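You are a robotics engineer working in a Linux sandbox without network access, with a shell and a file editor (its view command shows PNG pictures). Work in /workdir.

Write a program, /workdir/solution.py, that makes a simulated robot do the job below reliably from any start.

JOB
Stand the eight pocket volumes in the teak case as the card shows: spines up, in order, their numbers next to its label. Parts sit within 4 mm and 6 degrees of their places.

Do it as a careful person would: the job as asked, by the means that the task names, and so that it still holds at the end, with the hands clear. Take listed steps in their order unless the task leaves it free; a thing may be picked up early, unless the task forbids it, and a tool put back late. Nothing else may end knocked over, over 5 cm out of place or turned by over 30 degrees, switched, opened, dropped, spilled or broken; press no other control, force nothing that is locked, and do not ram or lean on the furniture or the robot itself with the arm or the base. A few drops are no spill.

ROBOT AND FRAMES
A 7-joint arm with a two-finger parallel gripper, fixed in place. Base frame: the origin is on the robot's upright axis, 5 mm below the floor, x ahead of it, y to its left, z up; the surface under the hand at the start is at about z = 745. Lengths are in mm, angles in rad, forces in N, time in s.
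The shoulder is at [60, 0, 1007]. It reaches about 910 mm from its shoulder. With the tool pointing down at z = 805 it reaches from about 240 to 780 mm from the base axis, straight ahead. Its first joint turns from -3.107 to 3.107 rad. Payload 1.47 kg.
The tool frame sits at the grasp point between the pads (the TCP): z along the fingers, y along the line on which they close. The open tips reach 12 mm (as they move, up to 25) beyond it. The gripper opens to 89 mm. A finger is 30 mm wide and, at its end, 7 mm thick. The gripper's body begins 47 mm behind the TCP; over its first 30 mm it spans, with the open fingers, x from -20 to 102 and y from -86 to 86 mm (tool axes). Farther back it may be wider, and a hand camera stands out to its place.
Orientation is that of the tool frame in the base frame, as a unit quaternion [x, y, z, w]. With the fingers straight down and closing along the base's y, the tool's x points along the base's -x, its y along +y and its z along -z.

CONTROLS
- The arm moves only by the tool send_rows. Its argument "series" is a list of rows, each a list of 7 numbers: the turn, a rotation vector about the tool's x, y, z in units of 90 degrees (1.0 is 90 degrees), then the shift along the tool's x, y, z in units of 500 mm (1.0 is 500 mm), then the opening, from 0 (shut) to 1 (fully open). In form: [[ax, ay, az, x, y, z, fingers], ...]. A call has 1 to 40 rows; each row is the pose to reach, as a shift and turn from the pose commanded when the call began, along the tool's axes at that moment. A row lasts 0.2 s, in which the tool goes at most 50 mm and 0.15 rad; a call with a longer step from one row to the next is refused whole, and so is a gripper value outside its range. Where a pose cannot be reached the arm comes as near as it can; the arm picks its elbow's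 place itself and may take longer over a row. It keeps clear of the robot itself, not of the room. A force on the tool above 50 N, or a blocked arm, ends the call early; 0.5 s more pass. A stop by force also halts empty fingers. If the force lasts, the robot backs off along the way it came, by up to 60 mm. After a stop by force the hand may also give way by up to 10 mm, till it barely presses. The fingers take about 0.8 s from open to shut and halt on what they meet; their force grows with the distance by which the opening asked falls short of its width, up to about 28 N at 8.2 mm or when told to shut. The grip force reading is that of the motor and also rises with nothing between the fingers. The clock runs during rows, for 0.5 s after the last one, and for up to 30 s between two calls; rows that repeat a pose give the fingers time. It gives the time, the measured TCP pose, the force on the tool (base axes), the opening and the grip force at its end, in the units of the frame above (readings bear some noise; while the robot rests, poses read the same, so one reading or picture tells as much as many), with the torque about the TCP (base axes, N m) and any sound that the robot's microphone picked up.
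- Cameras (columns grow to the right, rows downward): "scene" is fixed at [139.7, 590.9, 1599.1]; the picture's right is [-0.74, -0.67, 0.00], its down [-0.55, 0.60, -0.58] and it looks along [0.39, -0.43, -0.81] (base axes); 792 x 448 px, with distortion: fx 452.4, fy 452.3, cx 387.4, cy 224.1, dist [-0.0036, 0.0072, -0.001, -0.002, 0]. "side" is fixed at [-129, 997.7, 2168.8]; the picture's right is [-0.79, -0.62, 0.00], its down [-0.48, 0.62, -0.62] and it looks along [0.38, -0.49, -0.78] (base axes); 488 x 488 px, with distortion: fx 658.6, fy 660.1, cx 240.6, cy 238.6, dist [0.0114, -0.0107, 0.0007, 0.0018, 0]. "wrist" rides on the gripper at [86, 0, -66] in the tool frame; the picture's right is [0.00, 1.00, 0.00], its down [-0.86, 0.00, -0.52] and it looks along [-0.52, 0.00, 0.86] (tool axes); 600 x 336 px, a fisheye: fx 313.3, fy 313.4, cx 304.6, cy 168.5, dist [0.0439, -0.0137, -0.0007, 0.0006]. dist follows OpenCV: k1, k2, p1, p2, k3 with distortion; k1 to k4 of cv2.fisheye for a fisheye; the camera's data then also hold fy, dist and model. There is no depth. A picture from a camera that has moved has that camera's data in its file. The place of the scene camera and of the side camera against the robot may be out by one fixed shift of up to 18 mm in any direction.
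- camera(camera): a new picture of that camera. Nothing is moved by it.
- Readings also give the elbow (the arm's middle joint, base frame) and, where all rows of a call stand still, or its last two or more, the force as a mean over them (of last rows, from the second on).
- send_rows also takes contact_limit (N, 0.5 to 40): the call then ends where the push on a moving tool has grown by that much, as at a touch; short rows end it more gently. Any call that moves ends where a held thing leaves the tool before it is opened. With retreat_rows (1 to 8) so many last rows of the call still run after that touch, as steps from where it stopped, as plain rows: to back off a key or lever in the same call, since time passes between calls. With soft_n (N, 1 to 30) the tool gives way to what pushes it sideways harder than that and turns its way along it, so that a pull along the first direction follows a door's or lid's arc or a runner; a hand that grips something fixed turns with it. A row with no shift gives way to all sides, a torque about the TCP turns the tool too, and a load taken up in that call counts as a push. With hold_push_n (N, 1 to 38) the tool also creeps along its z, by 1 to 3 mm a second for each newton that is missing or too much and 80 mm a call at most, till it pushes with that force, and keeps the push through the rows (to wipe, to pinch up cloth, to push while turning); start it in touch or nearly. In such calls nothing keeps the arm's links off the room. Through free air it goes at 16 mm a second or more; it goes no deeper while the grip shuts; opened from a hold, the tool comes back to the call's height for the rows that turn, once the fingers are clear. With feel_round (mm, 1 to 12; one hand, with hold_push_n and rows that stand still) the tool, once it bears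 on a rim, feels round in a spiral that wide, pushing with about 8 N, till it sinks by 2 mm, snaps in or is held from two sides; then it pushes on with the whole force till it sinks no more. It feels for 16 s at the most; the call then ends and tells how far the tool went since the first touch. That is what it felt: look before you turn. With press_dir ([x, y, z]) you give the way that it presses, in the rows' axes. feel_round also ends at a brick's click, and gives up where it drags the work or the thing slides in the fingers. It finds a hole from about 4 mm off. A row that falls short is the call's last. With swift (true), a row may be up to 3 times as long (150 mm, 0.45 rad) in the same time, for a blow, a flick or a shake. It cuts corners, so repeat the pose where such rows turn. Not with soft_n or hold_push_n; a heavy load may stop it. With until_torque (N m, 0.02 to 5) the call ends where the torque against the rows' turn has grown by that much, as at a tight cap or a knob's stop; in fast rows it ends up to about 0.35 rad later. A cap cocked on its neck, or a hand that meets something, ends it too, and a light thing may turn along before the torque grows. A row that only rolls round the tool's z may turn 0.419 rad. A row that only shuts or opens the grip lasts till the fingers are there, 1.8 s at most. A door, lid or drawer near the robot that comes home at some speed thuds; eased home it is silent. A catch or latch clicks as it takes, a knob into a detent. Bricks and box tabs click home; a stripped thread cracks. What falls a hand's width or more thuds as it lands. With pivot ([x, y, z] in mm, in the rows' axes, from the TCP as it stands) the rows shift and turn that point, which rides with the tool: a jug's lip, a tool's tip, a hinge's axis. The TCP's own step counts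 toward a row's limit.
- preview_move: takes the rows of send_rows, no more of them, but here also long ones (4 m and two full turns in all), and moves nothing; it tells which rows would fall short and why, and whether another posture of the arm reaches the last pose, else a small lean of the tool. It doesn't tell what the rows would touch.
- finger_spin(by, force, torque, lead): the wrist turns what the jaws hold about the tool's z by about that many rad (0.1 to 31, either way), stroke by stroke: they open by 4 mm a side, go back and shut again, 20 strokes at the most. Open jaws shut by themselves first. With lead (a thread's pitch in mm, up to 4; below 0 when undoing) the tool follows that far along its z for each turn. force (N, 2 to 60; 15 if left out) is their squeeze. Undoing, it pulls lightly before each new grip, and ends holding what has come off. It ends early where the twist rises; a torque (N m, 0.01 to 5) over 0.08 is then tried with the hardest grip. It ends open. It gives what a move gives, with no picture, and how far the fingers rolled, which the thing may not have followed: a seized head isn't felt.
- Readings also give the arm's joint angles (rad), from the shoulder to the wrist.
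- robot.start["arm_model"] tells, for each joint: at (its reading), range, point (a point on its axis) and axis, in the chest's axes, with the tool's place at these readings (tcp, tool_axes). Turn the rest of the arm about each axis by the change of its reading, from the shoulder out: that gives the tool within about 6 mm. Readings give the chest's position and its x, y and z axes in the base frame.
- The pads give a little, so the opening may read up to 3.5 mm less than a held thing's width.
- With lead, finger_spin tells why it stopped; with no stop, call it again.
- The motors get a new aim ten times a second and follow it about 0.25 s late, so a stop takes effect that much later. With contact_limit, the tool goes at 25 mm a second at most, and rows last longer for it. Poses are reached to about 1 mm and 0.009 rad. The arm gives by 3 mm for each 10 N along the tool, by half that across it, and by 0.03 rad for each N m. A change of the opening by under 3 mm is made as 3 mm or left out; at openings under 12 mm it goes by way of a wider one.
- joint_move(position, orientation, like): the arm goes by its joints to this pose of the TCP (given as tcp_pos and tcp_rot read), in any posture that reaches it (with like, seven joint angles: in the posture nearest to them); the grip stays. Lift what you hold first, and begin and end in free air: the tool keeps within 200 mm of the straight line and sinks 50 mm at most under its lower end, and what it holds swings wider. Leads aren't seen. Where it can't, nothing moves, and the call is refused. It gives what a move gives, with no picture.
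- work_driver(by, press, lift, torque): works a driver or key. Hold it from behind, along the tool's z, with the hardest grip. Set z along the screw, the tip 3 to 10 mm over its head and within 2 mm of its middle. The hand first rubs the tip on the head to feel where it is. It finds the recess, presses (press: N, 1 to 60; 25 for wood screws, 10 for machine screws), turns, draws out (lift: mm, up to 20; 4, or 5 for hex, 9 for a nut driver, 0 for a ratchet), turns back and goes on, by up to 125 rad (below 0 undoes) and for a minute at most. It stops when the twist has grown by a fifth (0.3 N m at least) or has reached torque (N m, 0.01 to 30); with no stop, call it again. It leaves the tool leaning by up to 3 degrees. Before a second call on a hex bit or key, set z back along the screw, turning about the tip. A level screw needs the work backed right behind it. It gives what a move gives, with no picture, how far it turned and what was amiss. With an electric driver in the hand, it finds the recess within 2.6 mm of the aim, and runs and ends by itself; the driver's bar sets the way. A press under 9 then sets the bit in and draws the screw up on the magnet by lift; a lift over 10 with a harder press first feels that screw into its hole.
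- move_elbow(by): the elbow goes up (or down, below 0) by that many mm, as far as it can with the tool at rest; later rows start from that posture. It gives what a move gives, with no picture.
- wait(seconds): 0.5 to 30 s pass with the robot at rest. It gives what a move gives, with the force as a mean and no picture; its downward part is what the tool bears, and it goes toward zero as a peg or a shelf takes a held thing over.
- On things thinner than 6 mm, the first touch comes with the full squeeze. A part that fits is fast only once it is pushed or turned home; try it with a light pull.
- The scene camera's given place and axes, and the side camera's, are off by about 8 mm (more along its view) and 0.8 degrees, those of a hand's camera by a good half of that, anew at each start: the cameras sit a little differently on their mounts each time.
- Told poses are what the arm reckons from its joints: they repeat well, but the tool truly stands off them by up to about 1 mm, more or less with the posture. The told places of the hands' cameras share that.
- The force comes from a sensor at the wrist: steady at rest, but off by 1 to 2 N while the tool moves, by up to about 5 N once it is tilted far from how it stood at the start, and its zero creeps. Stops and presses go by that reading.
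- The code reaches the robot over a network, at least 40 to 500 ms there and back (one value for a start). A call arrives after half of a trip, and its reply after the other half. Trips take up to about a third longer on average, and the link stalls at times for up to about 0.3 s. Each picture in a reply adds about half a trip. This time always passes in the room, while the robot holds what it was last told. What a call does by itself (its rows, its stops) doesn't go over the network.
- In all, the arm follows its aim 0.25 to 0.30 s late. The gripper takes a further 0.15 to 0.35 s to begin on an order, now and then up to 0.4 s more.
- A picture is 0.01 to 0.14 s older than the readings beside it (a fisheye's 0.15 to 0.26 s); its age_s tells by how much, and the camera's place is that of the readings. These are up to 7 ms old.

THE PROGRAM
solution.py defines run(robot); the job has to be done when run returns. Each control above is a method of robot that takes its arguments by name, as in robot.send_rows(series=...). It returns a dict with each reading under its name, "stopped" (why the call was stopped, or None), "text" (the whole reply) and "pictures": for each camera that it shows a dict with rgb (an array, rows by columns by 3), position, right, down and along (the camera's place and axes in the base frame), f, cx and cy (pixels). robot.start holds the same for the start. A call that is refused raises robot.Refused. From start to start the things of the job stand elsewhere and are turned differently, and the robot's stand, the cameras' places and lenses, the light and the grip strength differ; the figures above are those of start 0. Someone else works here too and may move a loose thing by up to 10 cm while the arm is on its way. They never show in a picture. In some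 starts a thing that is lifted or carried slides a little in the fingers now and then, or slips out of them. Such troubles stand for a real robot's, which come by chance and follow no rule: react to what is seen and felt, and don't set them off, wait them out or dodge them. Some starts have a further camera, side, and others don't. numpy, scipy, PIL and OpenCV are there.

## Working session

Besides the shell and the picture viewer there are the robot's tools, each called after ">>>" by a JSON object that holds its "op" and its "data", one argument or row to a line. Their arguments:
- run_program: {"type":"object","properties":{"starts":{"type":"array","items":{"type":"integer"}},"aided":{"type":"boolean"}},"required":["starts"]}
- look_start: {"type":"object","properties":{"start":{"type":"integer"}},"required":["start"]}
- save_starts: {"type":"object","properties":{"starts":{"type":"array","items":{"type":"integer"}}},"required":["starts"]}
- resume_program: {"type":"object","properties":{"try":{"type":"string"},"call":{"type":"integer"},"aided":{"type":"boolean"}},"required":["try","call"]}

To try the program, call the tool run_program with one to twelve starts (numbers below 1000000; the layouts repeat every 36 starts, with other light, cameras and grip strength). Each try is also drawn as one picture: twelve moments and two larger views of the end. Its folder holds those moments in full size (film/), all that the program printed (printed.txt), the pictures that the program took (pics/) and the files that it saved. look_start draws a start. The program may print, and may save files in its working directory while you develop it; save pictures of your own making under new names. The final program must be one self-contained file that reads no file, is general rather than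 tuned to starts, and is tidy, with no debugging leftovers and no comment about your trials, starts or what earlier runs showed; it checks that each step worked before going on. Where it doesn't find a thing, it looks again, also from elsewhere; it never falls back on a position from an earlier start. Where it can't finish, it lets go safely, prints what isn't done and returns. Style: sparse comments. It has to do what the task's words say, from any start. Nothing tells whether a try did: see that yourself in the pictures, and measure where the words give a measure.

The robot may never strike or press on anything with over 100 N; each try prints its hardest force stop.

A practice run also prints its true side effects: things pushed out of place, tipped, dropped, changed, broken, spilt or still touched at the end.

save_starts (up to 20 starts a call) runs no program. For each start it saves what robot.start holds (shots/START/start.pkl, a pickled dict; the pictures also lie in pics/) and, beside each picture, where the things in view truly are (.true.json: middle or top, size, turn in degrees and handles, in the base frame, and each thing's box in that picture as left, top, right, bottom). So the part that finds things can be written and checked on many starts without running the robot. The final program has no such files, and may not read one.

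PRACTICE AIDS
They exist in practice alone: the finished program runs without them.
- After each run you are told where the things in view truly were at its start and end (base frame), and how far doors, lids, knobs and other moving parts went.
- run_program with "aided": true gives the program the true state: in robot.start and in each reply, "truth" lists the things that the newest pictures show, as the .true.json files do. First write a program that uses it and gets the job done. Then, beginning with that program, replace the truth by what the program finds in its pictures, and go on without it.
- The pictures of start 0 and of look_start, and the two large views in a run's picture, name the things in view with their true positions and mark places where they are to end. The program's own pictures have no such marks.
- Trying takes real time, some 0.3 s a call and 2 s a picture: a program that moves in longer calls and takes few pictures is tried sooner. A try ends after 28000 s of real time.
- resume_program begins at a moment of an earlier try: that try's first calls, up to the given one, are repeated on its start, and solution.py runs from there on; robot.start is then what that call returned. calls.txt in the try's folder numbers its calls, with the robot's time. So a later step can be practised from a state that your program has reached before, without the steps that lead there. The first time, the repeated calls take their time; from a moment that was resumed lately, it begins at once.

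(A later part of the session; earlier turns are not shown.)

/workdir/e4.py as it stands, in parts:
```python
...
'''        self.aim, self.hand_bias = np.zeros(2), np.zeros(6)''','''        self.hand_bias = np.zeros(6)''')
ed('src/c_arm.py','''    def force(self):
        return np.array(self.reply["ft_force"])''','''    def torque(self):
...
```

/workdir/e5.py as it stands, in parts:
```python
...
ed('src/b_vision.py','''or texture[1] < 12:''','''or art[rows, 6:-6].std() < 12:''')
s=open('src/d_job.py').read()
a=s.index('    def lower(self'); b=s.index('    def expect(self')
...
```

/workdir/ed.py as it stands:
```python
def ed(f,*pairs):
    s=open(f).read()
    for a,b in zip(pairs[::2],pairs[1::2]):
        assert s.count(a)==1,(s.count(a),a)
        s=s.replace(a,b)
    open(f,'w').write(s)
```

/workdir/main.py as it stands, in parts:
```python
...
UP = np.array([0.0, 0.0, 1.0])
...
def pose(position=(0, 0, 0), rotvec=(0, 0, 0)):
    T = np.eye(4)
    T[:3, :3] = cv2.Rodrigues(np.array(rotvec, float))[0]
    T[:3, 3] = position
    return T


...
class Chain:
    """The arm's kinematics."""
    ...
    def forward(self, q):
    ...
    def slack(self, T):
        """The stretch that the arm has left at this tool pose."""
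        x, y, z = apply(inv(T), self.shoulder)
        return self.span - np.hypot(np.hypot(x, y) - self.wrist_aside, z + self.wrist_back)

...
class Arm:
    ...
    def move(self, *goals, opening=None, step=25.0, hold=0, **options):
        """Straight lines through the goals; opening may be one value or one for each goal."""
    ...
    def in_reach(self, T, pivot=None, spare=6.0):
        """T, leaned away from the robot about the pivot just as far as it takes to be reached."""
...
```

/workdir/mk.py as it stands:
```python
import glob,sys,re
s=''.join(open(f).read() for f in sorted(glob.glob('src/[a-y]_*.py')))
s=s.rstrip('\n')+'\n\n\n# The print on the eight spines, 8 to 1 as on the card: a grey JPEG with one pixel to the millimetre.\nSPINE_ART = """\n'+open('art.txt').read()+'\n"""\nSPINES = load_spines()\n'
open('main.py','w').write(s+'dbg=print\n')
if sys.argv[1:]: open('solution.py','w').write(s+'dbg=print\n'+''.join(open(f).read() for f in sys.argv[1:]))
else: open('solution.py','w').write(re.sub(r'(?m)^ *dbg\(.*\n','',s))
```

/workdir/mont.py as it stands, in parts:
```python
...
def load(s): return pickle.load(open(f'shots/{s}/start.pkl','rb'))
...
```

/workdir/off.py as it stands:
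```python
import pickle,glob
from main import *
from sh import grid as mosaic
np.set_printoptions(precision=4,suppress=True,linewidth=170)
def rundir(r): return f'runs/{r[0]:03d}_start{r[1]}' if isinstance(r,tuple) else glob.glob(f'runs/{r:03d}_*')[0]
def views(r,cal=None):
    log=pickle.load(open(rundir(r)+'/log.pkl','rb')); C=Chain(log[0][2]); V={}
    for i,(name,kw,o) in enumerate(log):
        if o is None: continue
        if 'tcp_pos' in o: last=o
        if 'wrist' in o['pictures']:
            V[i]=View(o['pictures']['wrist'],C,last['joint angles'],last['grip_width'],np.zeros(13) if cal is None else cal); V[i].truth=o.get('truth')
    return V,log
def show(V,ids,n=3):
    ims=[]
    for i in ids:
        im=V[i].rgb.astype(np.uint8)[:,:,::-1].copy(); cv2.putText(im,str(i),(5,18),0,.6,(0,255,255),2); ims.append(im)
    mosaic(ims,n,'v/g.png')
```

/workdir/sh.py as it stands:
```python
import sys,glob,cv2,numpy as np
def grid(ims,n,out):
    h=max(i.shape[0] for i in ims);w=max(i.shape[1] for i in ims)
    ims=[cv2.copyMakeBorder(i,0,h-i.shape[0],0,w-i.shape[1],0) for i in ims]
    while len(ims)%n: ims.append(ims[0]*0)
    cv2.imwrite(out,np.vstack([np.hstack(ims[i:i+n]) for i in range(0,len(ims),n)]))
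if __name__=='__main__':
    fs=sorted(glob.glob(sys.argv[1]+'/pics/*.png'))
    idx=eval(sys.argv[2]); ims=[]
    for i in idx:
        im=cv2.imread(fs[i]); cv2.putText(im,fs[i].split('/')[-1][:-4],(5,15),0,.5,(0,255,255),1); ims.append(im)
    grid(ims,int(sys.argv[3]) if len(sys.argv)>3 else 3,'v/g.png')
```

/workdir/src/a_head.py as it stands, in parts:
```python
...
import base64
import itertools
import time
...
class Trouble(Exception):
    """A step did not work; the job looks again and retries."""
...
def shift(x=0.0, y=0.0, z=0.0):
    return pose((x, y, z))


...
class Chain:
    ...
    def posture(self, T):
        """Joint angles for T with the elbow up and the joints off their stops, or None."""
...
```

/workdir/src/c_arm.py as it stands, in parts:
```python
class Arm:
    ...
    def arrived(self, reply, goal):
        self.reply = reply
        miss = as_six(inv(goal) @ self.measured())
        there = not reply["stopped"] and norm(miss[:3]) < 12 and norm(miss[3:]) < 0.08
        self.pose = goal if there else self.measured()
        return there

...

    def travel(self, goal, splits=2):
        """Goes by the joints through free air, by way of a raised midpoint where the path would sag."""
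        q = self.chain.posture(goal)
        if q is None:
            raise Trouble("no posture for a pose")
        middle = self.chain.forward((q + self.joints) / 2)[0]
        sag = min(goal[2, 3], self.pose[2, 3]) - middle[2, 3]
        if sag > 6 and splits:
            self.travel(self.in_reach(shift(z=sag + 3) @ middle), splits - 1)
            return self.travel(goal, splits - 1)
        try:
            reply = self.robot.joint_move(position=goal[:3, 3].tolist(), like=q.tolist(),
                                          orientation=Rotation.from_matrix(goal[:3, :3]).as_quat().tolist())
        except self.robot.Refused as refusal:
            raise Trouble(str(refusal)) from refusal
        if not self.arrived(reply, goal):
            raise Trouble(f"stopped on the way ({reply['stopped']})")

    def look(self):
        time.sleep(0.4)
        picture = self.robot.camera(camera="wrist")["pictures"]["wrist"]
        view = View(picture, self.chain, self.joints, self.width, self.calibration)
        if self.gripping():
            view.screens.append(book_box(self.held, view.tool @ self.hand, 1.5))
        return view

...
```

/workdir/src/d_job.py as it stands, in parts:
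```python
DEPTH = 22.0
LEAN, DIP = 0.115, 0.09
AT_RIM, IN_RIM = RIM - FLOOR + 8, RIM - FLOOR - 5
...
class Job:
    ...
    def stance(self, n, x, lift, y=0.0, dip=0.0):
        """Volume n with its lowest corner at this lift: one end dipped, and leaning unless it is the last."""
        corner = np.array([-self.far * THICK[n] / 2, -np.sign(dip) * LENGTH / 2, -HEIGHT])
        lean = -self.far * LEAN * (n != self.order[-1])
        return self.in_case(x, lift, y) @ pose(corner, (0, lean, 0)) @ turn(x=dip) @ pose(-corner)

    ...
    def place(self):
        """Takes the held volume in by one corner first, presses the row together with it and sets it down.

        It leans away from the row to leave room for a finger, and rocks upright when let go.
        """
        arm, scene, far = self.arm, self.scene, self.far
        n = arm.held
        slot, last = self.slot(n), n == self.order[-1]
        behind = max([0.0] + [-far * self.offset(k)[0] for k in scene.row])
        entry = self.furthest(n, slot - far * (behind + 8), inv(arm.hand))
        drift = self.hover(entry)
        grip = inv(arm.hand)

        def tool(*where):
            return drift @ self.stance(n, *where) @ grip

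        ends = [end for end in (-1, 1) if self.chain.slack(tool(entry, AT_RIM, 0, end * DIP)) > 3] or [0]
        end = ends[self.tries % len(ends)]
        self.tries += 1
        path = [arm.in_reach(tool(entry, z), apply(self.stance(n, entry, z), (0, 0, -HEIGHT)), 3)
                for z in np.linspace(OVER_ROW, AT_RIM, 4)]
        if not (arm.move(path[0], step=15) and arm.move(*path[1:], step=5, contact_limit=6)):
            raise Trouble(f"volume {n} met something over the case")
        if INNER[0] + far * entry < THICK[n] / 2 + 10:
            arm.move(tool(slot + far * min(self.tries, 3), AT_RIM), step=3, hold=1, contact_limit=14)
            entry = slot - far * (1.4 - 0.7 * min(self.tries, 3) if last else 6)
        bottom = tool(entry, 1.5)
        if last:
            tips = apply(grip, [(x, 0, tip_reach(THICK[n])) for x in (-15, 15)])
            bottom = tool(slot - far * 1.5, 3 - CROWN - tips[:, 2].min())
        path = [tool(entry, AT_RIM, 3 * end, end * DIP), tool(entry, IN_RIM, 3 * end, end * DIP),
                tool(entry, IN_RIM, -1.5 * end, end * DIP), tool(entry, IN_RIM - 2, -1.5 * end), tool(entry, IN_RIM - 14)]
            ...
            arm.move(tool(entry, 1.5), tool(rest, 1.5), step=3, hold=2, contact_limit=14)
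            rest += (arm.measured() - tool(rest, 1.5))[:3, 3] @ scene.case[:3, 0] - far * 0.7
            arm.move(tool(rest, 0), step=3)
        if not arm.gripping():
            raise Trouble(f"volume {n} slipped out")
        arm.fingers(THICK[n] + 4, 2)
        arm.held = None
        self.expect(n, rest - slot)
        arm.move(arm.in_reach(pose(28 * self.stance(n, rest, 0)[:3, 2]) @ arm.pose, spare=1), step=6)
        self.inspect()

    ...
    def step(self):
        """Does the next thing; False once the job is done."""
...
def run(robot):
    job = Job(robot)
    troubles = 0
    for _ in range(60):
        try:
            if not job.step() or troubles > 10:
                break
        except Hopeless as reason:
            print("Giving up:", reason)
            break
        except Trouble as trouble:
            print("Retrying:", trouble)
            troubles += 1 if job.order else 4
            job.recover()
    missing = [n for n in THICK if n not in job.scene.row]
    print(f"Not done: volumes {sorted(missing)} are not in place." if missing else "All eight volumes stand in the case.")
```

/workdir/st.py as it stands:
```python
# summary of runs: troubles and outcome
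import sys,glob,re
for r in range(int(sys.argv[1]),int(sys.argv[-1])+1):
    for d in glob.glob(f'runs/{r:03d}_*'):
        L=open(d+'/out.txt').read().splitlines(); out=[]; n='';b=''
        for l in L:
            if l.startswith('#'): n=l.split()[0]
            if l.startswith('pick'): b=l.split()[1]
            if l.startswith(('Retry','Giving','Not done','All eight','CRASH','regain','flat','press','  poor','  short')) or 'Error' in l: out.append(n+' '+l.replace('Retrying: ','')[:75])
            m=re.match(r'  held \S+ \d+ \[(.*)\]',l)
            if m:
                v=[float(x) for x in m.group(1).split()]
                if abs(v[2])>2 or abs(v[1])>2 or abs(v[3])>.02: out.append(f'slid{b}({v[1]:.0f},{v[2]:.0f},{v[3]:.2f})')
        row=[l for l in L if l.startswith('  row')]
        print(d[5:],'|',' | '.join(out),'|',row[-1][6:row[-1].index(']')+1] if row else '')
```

```bash
cd /workdir && sed -n '/^#24 /,/^#56 /p' runs/011_start8/out.txt | cut -c1-150; python3 -c "
from off import *
V,log=views((11,8)); print(log[41][2]['text'][:600]); show(V,[44,46,58,60],2)
"
```

```text
#24 send t65.6 [365.4,651.9,981.8] F[-0.4,0.3,-2.6] T[-0.06,-0.04,-0.01] g23.9/20.6 
#25 send t68.4 [366.4,655.7,939.1] F[-0.5,-0.1,-2.3] T[-0.01,-0.06,0.0] g23.9/20.4 
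#26 send t75.9 [367.6,655.6,865.0] F[-0.3,-0.1,-2.5] T[-0.02,-0.03,0.0] g23.9/21.0 
#27 send t78.5 [378.8,668.1,864.3] F[-0.3,-0.2,-2.3] T[0.0,-0.02,0.0] g23.9/20.5 
#28 send t79.4 [378.7,668.2,863.4] F[-0.5,0.0,-2.5] T[-0.01,-0.06,0.0] g23.9/21.1 
#29 send t81.2 [378.7,668.2,863.4] F[-0.3,0.1,-0.6] T[0.0,-0.06,0.0] g27.6/0.6 
#30 send t83.0 [376.1,665.8,890.8] F[-0.4,0.0,0.2] T[-0.01,-0.06,-0.01] g27.6/0.0 
#31 send t84.7 [349.7,688.9,957.3] F[-0.7,0.2,0.3] T[-0.06,-0.09,-0.02] g88.3/0.0 
#32 camera
  case False 1.0 39 [ 0.016  0.106 -0.547  0.001]
  row [-4.9] [array([-4.915,  0.514, -0.129,  0.001,  0.   ,  0.004])] z [-0.1]
grip -1 0 0
#33 join t87.9 [389.2,385.6,930.8] F[0.1,0.3,0.0] T[-0.06,-0.01,0.0] g88.3/0.0 
#34 send t89.5 [388.8,386.2,931.0] F[-0.4,0.2,0.3] T[-0.03,-0.06,0.0] g38.4/0.0 
#35 camera
pick 2 0.99 2 [ 0.148  0.548 -1.082  0.002 -0.    -0.001] 115.2
#36 send t92.4 [380.5,379.9,895.5] F[-0.1,-0.3,0.1] T[0.05,-0.01,0.0] g38.4/0.0 
#37 send t95.1 [381.0,380.3,859.0] F[0.0,-0.1,0.7] T[0.01,-0.01,0.0] g38.4/0.1 
#38 send t96.8 [381.1,380.2,859.2] F[0.0,-0.1,0.8] T[0.03,-0.01,0.0] g20.0/21.0 
#39 camera
  held 0.93 20 [ 0.3   -0.564  0.494 -0.005  0.     0.003]
#40 send t102.0 [381.9,380.1,982.0] F[-0.2,-0.4,-2.1] T[0.07,-0.05,0.0] g20.0/21.0 
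#41 join t104.8 [391.1,605.1,995.3] F[-1.1,0.6,0.8] T[-0.06,-0.1,0.01] g0.0/15.6 the held thing left the tool; the commanded pose is now the measured 
Retrying: stopped on the way (the held thing left the tool; the commanded pose is now the measured one)
#42 send t106.6 [391.3,604.4,993.7] F[-0.7,0.1,0.2] T[-0.01,-0.11,-0.01] g0.0/15.3 
#43 send t108.2 [421.1,584.5,993.5] F[-0.4,0.2,0.3] T[-0.05,-0.04,-0.01] g88.8/0.0 
#44 camera
  case False 0.93 41 [ 0.781  0.344  0.005 -0.002]
  poor {1, 2}
#45 join t111.3 [356.1,615.5,1023.4] F[-0.7,0.1,0.5] T[0.0,-0.08,0.0] g88.8/0.2 
#46 camera
  case False 0.98 41 [-0.305 -0.161 -0.148  0.001]
  poor {1, 2}
#47 join t116.3 [338.5,622.0,1025.2] F[-0.3,0.2,0.0] T[-0.03,-0.06,-0.01] g88.8/0.1 
#48 join t118.6 [321.1,632.6,1022.7] F[-0.8,-0.1,0.1] T[-0.01,-0.13,-0.02] g88.8/0.0 
#49 camera
  case False 1.0 43 [-0.137 -0.297  0.055  0.001]
  poor {1, 2}
  row [] [] z []
press 1
#50 join t122.1 [257.8,532.4,926.6] F[-0.4,0.2,0.2] T[-0.03,-0.06,0.0] g88.8/0.0 
#51 send t124.7 [258.0,532.6,926.7] F[-0.3,0.2,0.3] T[-0.04,-0.06,0.0] g0.0/17.2 
#52 send t128.7 [257.5,532.2,849.3] F[-0.5,0.0,0.5] T[0.0,-0.07,0.0] g0.0/17.0 
#53 send t135.4 [350.4,635.3,849.8] F[-0.7,0.0,0.5] T[-0.01,-0.1,-0.01] g0.0/17.4 stopped in row 30: the force on the tool changed by as much as was a
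#54 send t137.9 [348.6,632.4,926.0] F[-0.5,-0.1,0.0] T[0.01,-0.07,-0.01] g0.0/17.0 
#55 send t139.5 [322.4,655.9,956.7] F[-0.4,-0.1,0.5] T[-0.05,-0.07,-0.01] g88.3/0.0 
#56 camera
t: 104.8
tcp_pos: [391.1, 605.1, 995.3]
tcp_rot: [0.955, -0.291, 0.014, -0.052]
ft_force: [-1.1, 0.6, 0.8]
ft_torque: [-0.06, -0.1, 0.01]
grip_width: 0.0
gripper_force: 15.6
joint angles: [1.068, 0.763, 0.007, 0.888, -0.012, 1.384, 1.669]
elbow: [175.0, 210.9, 1182.9]
chest position: [-0.1, 0.1, 1007.0]
chest axes: [[1.0, 0.0002, 0.0001], [-0.0002, 1.0, 0.0], [-0.0001, 0.0, 1.0]]
stopped: the held thing left the tool; the commanded pose is now the measured oneTraceback (most recent call last):
  File "<string>", line 3, in <module>
    V,log=views((11,8)); print(log[41][2]['text'][:600]); show(V,[44,46,58,60],2)
                                                          ~~~~^^^^^^^^^^^^^^^^^^^
  File "/workdir/off.py", line 17, in show
    im=V[i].rgb.astype(np.uint8)[:,:,::-1].copy(); cv2.putText(im,str(i),(5,18),0,.6,(0,255,255),2); ims.append(im)
       ~^^^
KeyError: 60
```

View /workdir/v/g.png

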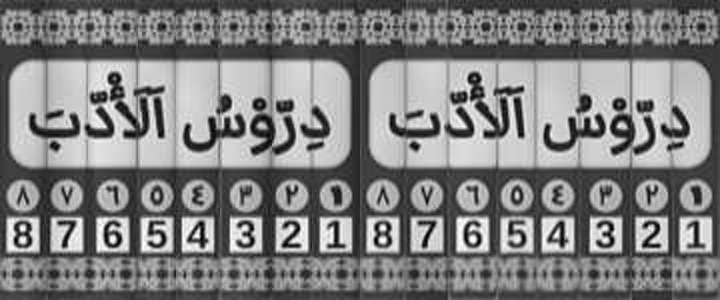

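```bash
cd /workdir && python3 -c "
from off import *
V,log=views((11,8)); show(V,[32,44,46,49],2)
C=Chain(log[0][2]); q0=np.array(log[40][2]['joint angles']); q1=np.array(log[41][1]['like']); print(q0,q1,log[41][1]['position'])
for s in np.linspace(0,1,6): print(C.forward(q0+(q1-q0)*s)[0][:3,3].round())
"
```

```text
[ 0.841  0.089  0.028  1.89  -0.003  1.168  0.07 ] [ 1.0996  0.8333 -0.      0.795  -0.0299  1.4023  1.8353] [384.3827192108016, 621.9253350883689, 986.0674929900819]
[382. 380. 982.]
[396. 434. 994.]
[404. 487. 999.]
[405. 536. 999.]
[398. 582. 995.]
[384. 622. 986.]
```

View /workdir/v/g.png

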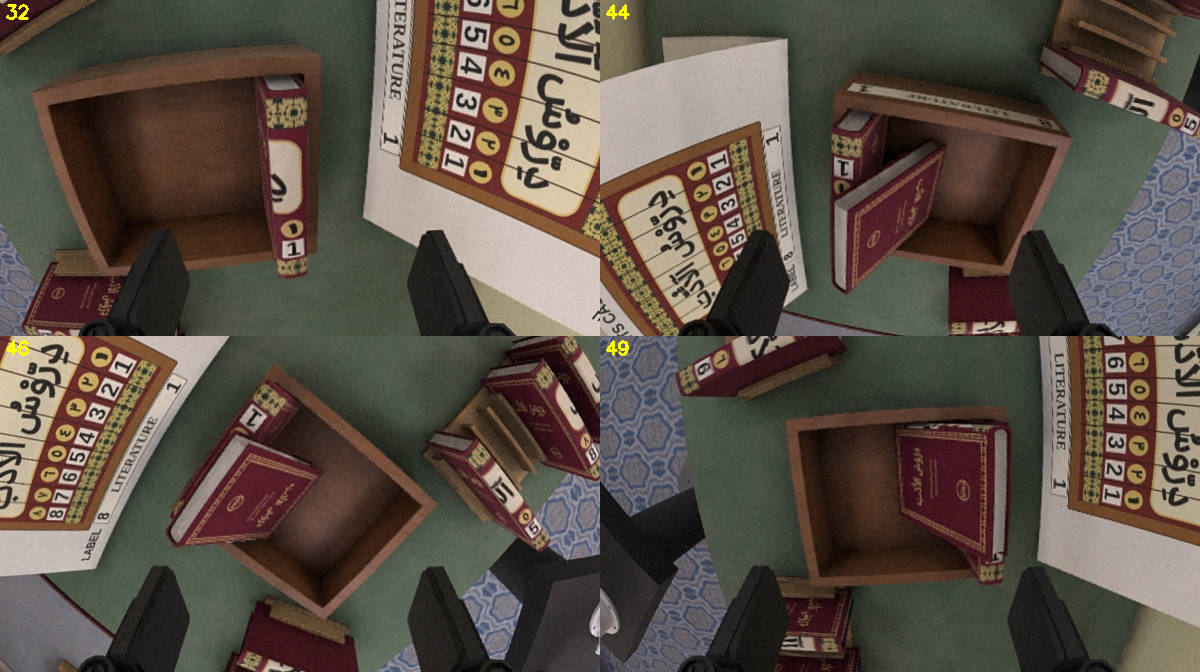

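```bash
cd /workdir && for s in 16 30; do grep -E '^  row' runs/011_start$s/out.txt | sed 's/array//' | cut -c1-170; awk '/^  case/{c++} c==1||c==3' runs/011_start$s/out.txt | cut -c1-110; done
```

```text
  row [-0.0] [([-0.04 ,  0.138, -0.041,  0.005, -0.   , -0.004])] z [-0.0]
  row [-2.0, -3.1] [([-3.093,  0.148, -0.331,  0.005,  0.   ,  0.001])] z [-0.9, -0.3]
  row [-2.3, -2.4, -2.3] [([-2.316,  0.46 , -0.695,  0.002, -0.   , -0.011])] z [-0.4, -0.4, -0.7]
  row [-2.0, -2.1, -2.0, -2.1] [([-2.06 , -0.074, -0.191,  0.003, -0.   , -0.002])] z [-0.3, -0.4, -0.6, -0.2]
  row [-2.1, -2.2, -2.1, -2.5, -2.5] [([-2.511,  0.382, -0.571, -0.   ,  0.   , -0.006])] z [-0.2, -0.2, -0.4, 0.0, -0.6]
  row [-2.2, -2.2, -2.1, -2.3, -2.2, -2.2] [([-2.191,  0.135, -0.624,  0.001, -0.   , -0.004])] z [-0.3, -0.4, -0.7, -0.2, -0.7, -0.6]
  row [-1.9, -2.2, -1.8, -1.7, -2.0, -2.0, -2.1] [([-2.142,  0.063, -0.41 ,  0.007,  0.   ,  0.001])] z [-0.3, -0.1, -0.6, -0.7, -0.4, -0.2, -0.4]
  row [-2.4, -2.7, -2.5, -2.6, -2.3, -2.3, -2.4, -3.0] [([-2.984, -0.33 , -0.939, -0.002,  0.   , -0.003])] z [-0.3, -0.1, -0.3, 0.1, -0.6, -0.3, -0.5, -0.9]
  case False 1.0 31 [ 0.037 -1.192 -0.922  0.004]
#34 send t100.8 [381.6,360.8,976.3] F[0.3,0.0,-3.0] T[-0.03,0.04,0.0] g23.9/20.7 
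#35 send t103.4 [381.1,361.1,932.4] F[-0.1,-0.1,-2.6] T[0.01,0.0,-0.01] g23.9/21.1 
#36 send t110.2 [380.9,361.7,857.6] F[0.2,0.1,-2.9] T[-0.02,0.04,0.0] g23.9/20.8 
#37 send t112.5 [389.4,366.6,857.8] F[-0.7,-0.5,-2.9] T[-0.05,0.11,-0.08] g23.9/21.2 
#38 send t113.5 [389.0,366.1,856.7] F[-0.5,-0.5,-2.5] T[0.02,0.08,-0.05] g23.9/21.3 
#39 send t115.3 [388.6,367.0,856.6] F[0.1,0.0,-0.7] T[0.03,-0.02,-0.01] g27.6/0.4 
#40 send t117.2 [386.1,365.2,884.7] F[-0.2,-0.5,0.1] T[0.08,-0.02,0.01] g27.6/0.2 
#41 send t119.0 [365.9,393.6,950.2] F[-0.1,-0.1,0.1] T[0.03,0.0,0.0] g88.3/0.0 
#42 camera
  case False 1.0 29 [ 0.525  1.306 -0.294 -0.003]
#53 send t144.6 [362.1,351.1,973.9] F[-0.1,-0.2,-2.4] T[0.05,0.0,0.0] g20.0/20.5 
#54 send t147.2 [362.4,351.1,930.4] F[0.2,0.0,-2.2] T[0.01,0.04,0.0] g20.0/20.9 
#55 send t154.1 [363.0,350.9,856.3] F[0.1,0.0,-1.7] T[0.0,0.06,0.0] g20.0/20.7 
#56 send t156.3 [367.5,354.2,856.3] F[-8.9,-5.8,2.5] T[0.03,0.05,0.0] g20.0/20.6 
#57 send t157.6 [367.4,353.5,855.9] F[-0.6,-1.8,1.3] T[0.03,0.14,0.07] g20.0/20.9 
#58 send t159.8 [367.2,353.5,855.9] F[-1.4,-1.3,-0.4] T[0.04,-0.01,0.0] g23.2/0.1 
#59 send t161.8 [364.3,351.4,882.8] F[0.0,0.0,-0.2] T[0.01,0.0,-0.01] g23.7/0.0 
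#60 send t163.8 [383.3,322.5,950.0] F[-0.3,-0.1,0.3] T[0.01,-0.01,0.0] g88.8/0.1 
#61 camera
  row [-0.5] [([-0.486, -0.653,  0.261, -0.001, -0.   ,  0.003])] z [0.3]
  row [2.6, 2.8] [([ 2.75 ,  0.273,  0.095, -0.003,  0.   , -0.   ])] z [-0.0, 0.1]
  row [2.1, 2.3, 2.5] [([ 2.476,  0.249,  0.035, -0.001, -0.   ,  0.001])] z [-0.3, -0.1, 0.0]
  row [1.9, 2.2, 2.5, 2.5] [([ 2.502, -0.448, -0.387, -0.004, -0.   ,  0.   ])] z [-0.5, -0.2, -0.1, -0.4]
  row [2.1, 2.2, 2.2, 2.3, 2.7] [([ 2.652,  0.938,  0.259,  0.   , -0.   , -0.003])] z [0.1, -0.1, -0.3, -0.4, 0.3]
  row [1.6, 2.2, 2.3, 2.1, 2.5, 2.7] [([ 2.705, -0.299, -0.141, -0.002, -0.   ,  0.001])] z [-0.4, 0.0, -0.1, -0.5, 0.2, -0.1]
  row [1.3, 2.0, 2.4, 2.0, 2.4, 2.3, 2.3] [([ 2.295,  0.865,  0.166, -0.001, -0.   ,  0.001])] z [-0.7, -0.1, 0.2, -0.4, 0.4, -0.0, 0.2]
  row [1.9, 2.5, 2.7, 2.4, 2.8, 2.8, 2.8, 3.6] [([ 3.641, -0.615,  0.657,  0.003, -0.   , -0.002])] z [-0.4, 0.0, 0.1, -0.2, 0.5, 0.2, 0.2, 0.7]
  case False 0.97 29 [ 0.135 -0.297  0.073 -0.   ]
#34 send t93.5 [303.8,565.7,980.0] F[0.3,0.8,-2.4] T[-0.13,0.03,0.02] g22.8/28.1 
#35 send t95.9 [303.4,565.2,936.3] F[0.2,-0.1,-2.5] T[0.01,0.0,0.0] g22.8/28.3 
#36 send t102.6 [303.2,566.1,861.9] F[0.2,0.1,-2.9] T[-0.03,0.03,0.01] g22.8/28.0 
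#37 send t104.6 [297.4,571.4,862.0] F[1.8,-1.6,-2.7] T[-0.24,-0.25,0.01] g22.8/27.5 
#38 send t105.7 [297.8,570.9,861.6] F[0.2,-1.5,-1.1] T[-0.1,-0.16,-0.06] g22.8/27.9 
#39 send t107.3 [297.7,570.5,860.8] F[-0.1,-0.3,0.1] T[0.03,0.03,0.01] g26.5/0.2 
#40 send t109.1 [300.7,568.6,889.5] F[0.2,0.0,-0.5] T[-0.01,0.04,0.0] g26.5/0.0 
#41 send t111.0 [323.4,594.2,956.0] F[0.0,-0.0,-0.2] T[-0.01,0.02,0.0] g88.8/0.1 
#42 camera
  case False 1.0 27 [-0.145 -0.071 -0.004  0.003]
#53 send t134.2 [320.4,550.4,981.7] F[0.0,0.0,-2.5] T[-0.01,0.0,0.0] g20.8/27.6 
#54 send t136.7 [320.7,550.8,937.6] F[-0.1,0.1,-2.6] T[-0.03,-0.02,0.01] g20.8/27.6 
#55 send t143.3 [319.9,551.0,862.9] F[0.0,0.0,-2.7] T[-0.02,0.01,0.01] g20.8/27.5 
#56 send t145.3 [317.2,555.1,864.0] F[2.8,-5.1,-1.0] T[-0.05,-0.08,0.04] g20.8/27.8 
#57 send t146.6 [317.4,554.5,862.7] F[0.1,0.7,-1.0] T[-0.01,0.03,-0.03] g20.8/27.8 
#58 send t148.2 [318.1,553.6,862.2] F[0.9,-0.3,-0.6] T[-0.05,-0.01,0.0] g24.0/0.0 
#59 send t149.9 [319.4,552.1,890.3] F[-0.3,0.0,-0.3] T[-0.01,-0.04,0.0] g24.5/0.0 
#60 send t151.7 [343.0,577.6,956.2] F[0.0,-0.3,0.0] T[0.04,0.03,0.0] g88.8/0.1 
#61 camera
```

```bash
cd /workdir && sed -n '/^#72 /,/^#75 /p' runs/011_start8/out.txt | cut -c1-150; python3 -c "
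from off import *
V,log=views((11,8)); print(log[74][1], log[72][2].get('joint angles'))
"; cat > e6.py <<'EOF'
from ed import ed
ed('src/d_job.py','LEAN, DIP = 0.115, 0.09','LEAN, DIP = 0.18, 0.09',
'''slot - far * (behind + 8), inv''','''slot - far * (behind + 7), inv''',
'''THICK[n] / 2 + 10:''','''THICK[n] / 2 + 14:''',
'''        arm.move(arm.in_reach(pose(28 * self.stance(n, rest, 0)[:3, 2]) @ arm.pose, spare=1), step=6)
''','''        arm.move(arm.in_reach(pose(25 * UP + 6 * far * (not last) * scene.case[:3, 0]) @ arm.pose, spare=1), step=3)
''',
'''            if not job.step() or troubles > 10:''','''            if troubles > 10 or not job.step():''')
EOF
python3 e6.py && python3 mk.py dbg.py
```

```text
#72 join t179.2 [-187.2,656.4,1125.1] F[-0.7,-0.3,-0.3] T[0.05,-0.08,-0.06] g88.3/0.0 
#73 camera
seen []
#74 joint_move REFUSED it found no way there; nothing moved
Retrying: it found no way there; nothing moved
#75 send t182.5 [-185.5,656.2,1126.1] F[-0.9,-0.0,-0.1] T[0.01,-0.12,-0.06] g88.3/0.0 
{'position': [-258.23732282027186, 412.0604547783401, 1125.267757687445], 'like': [2.2282512955210203, -0.2547138624993343, 2.4951558827343923e-19, 2.0663994945149105, 9.696452904065184e-05, 0.786976145854361, -5.647780921058076e-05], 'orientation': [0.4247269069525296, 0.8646896914608669, 0.11823280073350433, -0.24070686908054637]} [1.895, 0.394, 0.051, 1.281, -0.035, 0.93, 0.017]
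```

>>> {"op": "run_program", "data": {
  "starts": [6,7,9,10,27,34]
}}

```text
start 6: the program ran to its end; ended at 73 s after 45 calls; force stops 0; side effects: vs vol1 is still touched; picture: runs/012_start6/film.png
truly, at the start (base frame, mm): teak book case middle [330.0, 566.0, 785.0], turned 140.0 degrees; pocket volume middle [-7.0, 574.0, 796.0], turned 149.0 degrees; pocket volume middle [110.0, 717.0, 806.0], turned 131.0 degrees; pocket volume middle [145.0, 676.0, 806.0], turned -49.0 degrees; pocket volume middle [180.0, 635.0, 806.0], turned -49.0 degrees; pocket volume middle [381.0, 377.0, 806.0], turned -31.0 degrees; pocket volume middle [428.0, 349.0, 806.0], turned 149.0 degrees; pocket volume middle [474.0, 322.0, 806.0], turned -31.0 degrees; pocket volume middle [520.0, 294.0, 806.0], turned -31.0 degrees; sorting stand middle [127.0, 696.0, 764.0], turned -49.0 degrees
truly, at the end (base frame, mm): teak book case middle [330.0, 566.0, 785.0], turned 140.0 degrees; pocket volume middle [-7.0, 574.0, 796.0], turned 149.0 degrees; pocket volume middle [110.0, 717.0, 806.0], turned 131.0 degrees; pocket volume middle [145.0, 678.0, 928.0], turned -49.0 degrees; pocket volume middle [180.0, 635.0, 806.0], turned -49.0 degrees; pocket volume middle [381.0, 377.0, 806.0], turned -31.0 degrees; pocket volume middle [428.0, 349.0, 806.0], turned 149.0 degrees; pocket volume middle [474.0, 322.0, 806.0], turned -31.0 degrees; pocket volume middle [520.0, 294.0, 806.0], turned -31.0 degrees; sorting stand middle [127.0, 696.0, 764.0], turned -49.0 degrees; picture card middle [534.0, 683.0, 877.0], turned -37.0 degrees

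start 7: the program ran to its end; ended at 390 s after 178 calls; force stops 0; side effects: none; picture: runs/012_start7/film.png
truly, at the start (base frame, mm): teak book case middle [243.0, 422.0, 781.0], turned -136.0 degrees; pocket volume middle [18.0, 749.0, 793.0], turned -179.0 degrees; pocket volume middle [177.0, 690.0, 803.0], turned 129.0 degrees; pocket volume middle [210.0, 648.0, 803.0], turned -51.0 degrees; pocket volume middle [244.0, 606.0, 803.0], turned -51.0 degrees; pocket volume middle [463.0, 395.0, 803.0], turned -40.0 degrees; pocket volume middle [504.0, 360.0, 803.0], turned 140.0 degrees; pocket volume middle [545.0, 326.0, 803.0], turned -40.0 degrees; pocket volume middle [587.0, 291.0, 803.0], turned -40.0 degrees; sorting stand middle [525.0, 343.0, 760.0], turned -40.0 degrees
truly, at the end (base frame, mm): teak book case middle [244.0, 422.0, 781.0], turned -136.0 degrees; pocket volume middle [221.0, 400.0, 805.0], turned -136.0 degrees; pocket volume middle [286.0, 463.0, 805.0], turned -136.0 degrees; pocket volume middle [188.0, 368.0, 805.0], turned -136.0 degrees; pocket volume middle [268.0, 447.0, 805.0], turned -136.0 degrees; pocket volume middle [253.0, 432.0, 805.0], turned -136.0 degrees; pocket volume middle [204.0, 385.0, 805.0], turned -136.0 degrees; pocket volume middle [301.0, 478.0, 805.0], turned -136.0 degrees; pocket volume middle [238.0, 417.0, 805.0], turned -136.0 degrees; sorting stand middle [525.0, 343.0, 760.0], turned -40.0 degrees; sorting stand middle [194.0, 669.0, 760.0], turned -51.0 degrees

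start 9: the program ran to its end; ended at 424 s after 187 calls; force stops 0; side effects: none; picture: runs/012_start9/film.png
truly, at the start (base frame, mm): teak book case middle [450.0, 289.0, 787.0], turned -88.0 degrees; pocket volume middle [353.0, 653.0, 799.0], turned -98.0 degrees; pocket volume middle [336.0, 533.0, 809.0], turned 104.0 degrees; pocket volume middle [349.0, 481.0, 809.0], turned -76.0 degrees; pocket volume middle [362.0, 428.0, 809.0], turned -76.0 degrees; pocket volume middle [360.0, 68.0, 809.0], turned -42.0 degrees; pocket volume middle [401.0, 32.0, 809.0], turned 138.0 degrees; pocket volume middle [441.0, -4.0, 809.0], turned -42.0 degrees; pocket volume middle [481.0, -39.0, 809.0], turned -42.0 degrees; sorting stand middle [421.0, 14.0, 766.0], turned -42.0 degrees
truly, at the end (base frame, mm): teak book case middle [450.0, 289.0, 787.0], turned -88.0 degrees; pocket volume middle [452.0, 258.0, 811.0], turned -88.0 degrees; pocket volume middle [447.0, 347.0, 811.0], turned -88.0 degrees; pocket volume middle [453.0, 212.0, 811.0], turned -88.0 degrees; pocket volume middle [449.0, 324.0, 811.0], turned -88.0 degrees; pocket volume middle [450.0, 302.0, 811.0], turned -88.0 degrees; pocket volume middle [453.0, 235.0, 811.0], turned -88.0 degrees; pocket volume middle [447.0, 369.0, 811.0], turned -88.0 degrees; pocket volume middle [450.0, 282.0, 811.0], turned -88.0 degrees; picture card middle [701.0, 355.0, 880.0], turned -79.0 degrees; sorting stand middle [421.0, 14.0, 766.0], turned -42.0 degrees; sorting stand middle [342.0, 507.0, 766.0], turned -76.0 degrees

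start 10: the program ran to its end; ended at 461 s after 188 calls; force stops 0; side effects: none; picture: runs/012_start10/film.png
truly, at the start (base frame, mm): teak book case middle [391.0, 438.0, 779.0], turned 123.0 degrees; pocket volume middle [79.0, 597.0, 801.0], turned -54.0 degrees; pocket volume middle [111.0, 553.0, 801.0], turned 126.0 degrees; pocket volume middle [142.0, 509.0, 801.0], turned -54.0 degrees; pocket volume middle [174.0, 465.0, 801.0], turned -54.0 degrees; pocket volume middle [435.0, 219.0, 801.0], turned -91.0 degrees; pocket volume middle [435.0, 165.0, 801.0], turned 89.0 degrees; pocket volume middle [434.0, 111.0, 801.0], turned -91.0 degrees; pocket volume middle [434.0, 57.0, 801.0], turned -91.0 degrees; sorting stand middle [435.0, 138.0, 758.0], turned -91.0 degrees; new cover middle [676.0, -87.0, 745.0], turned -59.0 degrees; thumb nut middle [817.0, 26.0, 746.0], turned -56.0 degrees; thumb nut middle [856.0, -32.0, 746.0], turned -56.0 degrees
truly, at the end (base frame, mm): teak book case middle [391.0, 438.0, 779.0], turned 123.0 degrees; pocket volume middle [372.0, 467.0, 803.0], turned 123.0 degrees; pocket volume middle [422.0, 392.0, 803.0], turned 123.0 degrees; pocket volume middle [348.0, 505.0, 803.0], turned 123.0 degrees; pocket volume middle [408.0, 411.0, 803.0], turned 123.0 degrees; pocket volume middle [397.0, 430.0, 803.0], turned 123.0 degrees; pocket volume middle [359.0, 486.0, 803.0], turned 123.0 degrees; pocket volume middle [433.0, 372.0, 803.0], turned 123.0 degrees; pocket volume middle [385.0, 447.0, 803.0], turned 123.0 degrees; picture card middle [660.0, 494.0, 872.0], turned -71.0 degrees; sorting stand middle [435.0, 138.0, 758.0], turned -91.0 degrees; sorting stand middle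 [126.0, 531.0, 758.0], turned -54.0 degrees

start 27: the program ran to its end; ended at 374 s after 166 calls; force stops 0; side effects: none; picture: runs/012_start27/film.png
truly, at the start (base frame, mm): teak book case middle [498.0, 344.0, 777.0], turned -132.0 degrees; pocket volume middle [318.0, 701.0, 789.0], turned 85.0 degrees; pocket volume middle [356.0, 567.0, 799.0], turned 126.0 degrees; pocket volume middle [388.0, 524.0, 799.0], turned -54.0 degrees; pocket volume middle [420.0, 480.0, 799.0], turned -54.0 degrees; pocket volume middle [600.0, 194.0, 799.0], turned -37.0 degrees; pocket volume middle [643.0, 162.0, 799.0], turned 143.0 degrees; pocket volume middle [686.0, 130.0, 799.0], turned -37.0 degrees; pocket volume middle [730.0, 97.0, 799.0], turned -37.0 degrees; sorting stand middle [372.0, 546.0, 756.0], turned -54.0 degrees
truly, at the end (base frame, mm): teak book case middle [498.0, 344.0, 777.0], turned -132.0 degrees; pocket volume middle [477.0, 320.0, 801.0], turned -132.0 degrees; pocket volume middle [536.0, 388.0, 801.0], turned -132.0 degrees; pocket volume middle [446.0, 285.0, 801.0], turned -131.0 degrees; pocket volume middle [522.0, 370.0, 801.0], turned -132.0 degrees; pocket volume middle [507.0, 354.0, 801.0], turned -132.0 degrees; pocket volume middle [462.0, 303.0, 801.0], turned -132.0 degrees; pocket volume middle [552.0, 403.0, 801.0], turned -132.0 degrees; pocket volume middle [493.0, 338.0, 801.0], turned -132.0 degrees; sorting stand middle [665.0, 146.0, 756.0], turned -37.0 degrees; sorting stand middle [372.0, 546.0, 756.0], turned -54.0 degrees; picture card middle [829.0, 476.0, 870.0], turned -50.0 degrees

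start 34: the program ran to its end; ended at 364 s after 168 calls; force stops 0; side effects: none; picture: runs/012_start34/film.png
truly, at the start (base frame, mm): teak book case middle [324.0, 563.0, 781.0], turned 40.0 degrees; pocket volume middle [31.0, 770.0, 793.0], turned 135.0 degrees; pocket volume middle [117.0, 721.0, 803.0], turned 136.0 degrees; pocket volume middle [156.0, 683.0, 803.0], turned -44.0 degrees; pocket volume middle [194.0, 646.0, 803.0], turned -44.0 degrees; pocket volume middle [476.0, 483.0, 803.0], turned -39.0 degrees; pocket volume middle [519.0, 449.0, 803.0], turned 141.0 degrees; pocket volume middle [561.0, 416.0, 803.0], turned -39.0 degrees; pocket volume middle [603.0, 382.0, 803.0], turned -39.0 degrees; sorting stand middle [540.0, 432.0, 760.0], turned -39.0 degrees
truly, at the end (base frame, mm): teak book case middle [324.0, 563.0, 781.0], turned 40.0 degrees; pocket volume middle [352.0, 584.0, 805.0], turned 40.0 degrees; pocket volume middle [283.0, 528.0, 805.0], turned 40.0 degrees; pocket volume middle [385.0, 614.0, 805.0], turned 40.0 degrees; pocket volume middle [299.0, 544.0, 805.0], turned 40.0 degrees; pocket volume middle [316.0, 557.0, 805.0], turned 40.0 degrees; pocket volume middle [368.0, 600.0, 805.0], turned 40.0 degrees; pocket volume middle [264.0, 514.0, 805.0], turned 39.0 degrees; pocket volume middle [332.0, 571.0, 805.0], turned 40.0 degrees; sorting stand middle [136.0, 702.0, 760.0], turned -44.0 degrees; sorting stand middle [540.0, 432.0, 760.0], turned -39.0 degrees; picture card middle [567.0, 752.0, 874.0], turned -24.0 degrees
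```

```bash
cd /workdir && python3 st.py 12; grep -h '^label' runs/012*/out.txt | cut -c1-11 | tr '\n' ' '
```

```text
012_start10 | #33 volume 1 did not come up | slid2(0,-5,-0.00) | #107   short 4.2 | slid5(-1,-2,-0.00) | #145   short 6.0 | slid8(-0,-7,0.01) | #188 All eight volumes stand in the case. | [0.4, 0.4, 0.5, 0.4, 0.2, 0.4, 0.2, -0.9]
012_start6 | #24 it found no way there; nothing moved | #26 it found no way there; nothing moved | #28 it found no way there; nothing moved | #30 it found no way there; nothing moved | #32 it found no way there; nothing moved | #34 it found no way there; nothing moved | #36 it found no way there; nothing moved | #38 it found no way there; nothing moved | #40 it found no way there; nothing moved | #42 it found no way there; nothing moved | #44 it found no way there; nothing moved | #45 Not done: volumes [1, 2, 3, 4, 5, 6, 7, 8] are not in place. | 
012_start7 | #99 volume 4 did not come up | slid2(0,-3,-0.00) | #154   short 5.1 | #178 All eight volumes stand in the case. | [0.2, -0.2, 0.2, -0.1, 0.2, 0.1, 0.1, 1.4]
012_start34 | #24 it found no way there; nothing moved | slid1(-0,-7,0.00) | slid2(0,-7,0.00) | slid6(0,-5,-0.01) | slid7(0,-10,0.01) | #168 All eight volumes stand in the case. | [0.2, -0.5, -0.2, -0.2, 0.1, 0.0, -0.1, -0.9]
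012_start9 | slid2(0,-3,-0.01) | #187 All eight volumes stand in the case. | [-0.6, -0.2, 0.2, -0.2, 0.1, 0.0, 0.0, 1.1]
012_start27 | #166 All eight volumes stand in the case. | [0.2, 0.0, -0.1, -0.5, -0.1, -0.1, -0.2, 2.1]
label 1.044 label -0.76 label 0.951 label 0.616 label -0.73 label -1.14 
```

```bash
cd /workdir && python3 -c "
from off import *
for r,ids in (((12,6),[24,26]),((12,34),[24,26])):
  V,log=views(r); C=Chain(log[0][2])
  for i in ids:
    kw=log[i][1]; T=pose(kw['position'],Rotation.from_quat(kw['orientation']).as_rotvec())
    print(np.array(log[i-1][2]['joint angles']),np.array(kw['like']),T[:3,3],C.slack(T),log[i][2] and log[i][2]['joint angles'])
print(C.low,C.high)
import collections
for d in sorted(glob.glob('runs/01[0-2]*')):
  log=pickle.load(open(d+'/log.pkl','rb'))
  e=[np.abs(np.array(kw['like'])-o['joint angles']).max() for n,kw,o in log if n=='joint_move' and o]
  print(d,np.round(max(e),2),min(kw['like'][3] for n,kw,o in log if n=='joint_move' and o).__round__(2), min(o['joint angles'][3] for n,kw,o in log if o and 'joint angles' in o))
"
```

```text
[ 1.422  0.937  0.075  0.592 -0.063  1.613 -2.386] [ 1.1281  0.7537 -0.      0.9156  0.1763  1.4297  0.2282] [311.698  626.6112 988.4517] 21.46920139924032 None
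[ 1.414  0.869  0.077  0.716 -0.061  1.536 -2.384] [ 1.1281  0.7537 -0.      0.9156  0.1763  1.4297  0.2282] [311.698  626.6112 988.4517] 21.46920139924032 None
[ 1.438  0.909 -0.016  0.649  0.014  1.559  0.628] [ 1.1748  0.648  -0.      1.1265 -0.0882  1.2081 -1.068 ] [340.6754 623.8555 984.6132] 42.06253556992192 None
[ 1.436  0.887 -0.016  0.691  0.016  1.532  0.628] [ 1.1748  0.648  -0.      1.1265 -0.0882  1.2081 -1.068 ] [340.6754 623.8555 984.6132] 42.06253556992192 [1.169, 0.649, 0.009, 1.124, -0.094, 1.213, -1.063]
[-3.0543 -2.0246 -3.0543 -0.0524 -3.0543 -1.6581 -3.0543] [3.0543 2.0595 3.0543 3.1591 3.0543 3.1067 3.0543]
runs/010_start16 0.2 0.69 0.71
runs/010_start19 0.32 1.34 1.094
runs/010_start23 0.2 0.69 0.602
runs/010_start26 0.09 0.7 0.668
runs/010_start4 0.35 1.34 1.346
runs/010_start8 0.07 0.67 0.637
runs/011_start16 0.15 0.68 0.693
runs/011_start17 0.1 0.7 0.646
runs/011_start30 0.09 0.7 0.642
runs/011_start8 0.17 0.74 0.63
runs/012_start10 0.19 0.85 0.85
runs/012_start27 0.1 0.7 0.648
runs/012_start34 0.09 0.68 0.627
runs/012_start6 0.11 0.88 0.592
runs/012_start7 0.15 0.72 0.628
runs/012_start9 0.27 0.68 0.592
```

```bash
cd /workdir && grep -E '^pick . 0\.[0-8]' runs/0{08,09,10,11,12}*/out.txt | cut -c1-140; cat > e7.py <<'EOF'
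from ed import ed
s=open('src/c_arm.py').read()
a=s.index('    def travel('); b=s.index('    def look(self)')
s=s[:a]+'''    def travel(self, goal):
        """Goes through free air by the joints, or in rows along the same path where it would sag or is refused."""
        q = self.chain.posture(goal)
        if q is None:
            raise Trouble("no posture for a pose")
        floor = min(goal[2, 3], self.pose[2, 3])
        count = int(np.abs(q - self.joints).max() / 0.25) + 2
        path = [self.chain.forward(joints)[0] for joints in np.linspace(self.joints, q, count + 1)[1:-1]]
        there = None
        if min(T[2, 3] for T in path) > floor - 6:
            with contextlib.suppress(self.robot.Refused):
                turned = Rotation.from_matrix(goal[:3, :3]).as_quat().tolist()
                reply = self.robot.joint_move(position=goal[:3, 3].tolist(), orientation=turned, like=q.tolist())
                there = self.arrived(reply, goal)
        if there is None:
            there = self.move(*(self.in_reach(shift(z=max(0, floor - T[2, 3])) @ T) for T in path), goal, step=40)
        if not there:
            raise Trouble(f"stopped on the way ({self.reply['stopped']})")

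'''+s[b:]
open('src/c_arm.py','w').write(s)
ed('src/a_head.py','import itertools','import contextlib\nimport itertools')
ed('st.py',"            m=re.match","            if re.match(r'pick . 0\\.[0-7]',l): out.append(n+' '+l[:11])\n            m=re.match")
EOF
python3 e7.py && python3 mk.py dbg.py
```

```text
runs/009_start3/out.txt:pick 4 0.89 4 [ 0.348 -0.256 -0.457 -0.001  0.    -0.   ] 115.2
runs/009_start5/out.txt:pick 3 0.0 None [-0.  0.  0.  0.  0. -0.] 111.5
runs/010_start19/out.txt:pick 3 0.89 3 [-0.733 -0.307  0.213  0.088 -0.    -0.005] 111.5
runs/010_start23/out.txt:pick 4 0.88 4 [ 0.141  0.046 -1.455 -0.002  0.    -0.002] 115.3
runs/010_start26/out.txt:pick 4 0.87 4 [-0.905 -0.601  0.783 -0.002 -0.     0.003] 115.8
runs/010_start4/out.txt:pick 7 0.85 7 [ 1.369  0.348 -0.859  0.008 -0.    -0.01 ] 113.6
```

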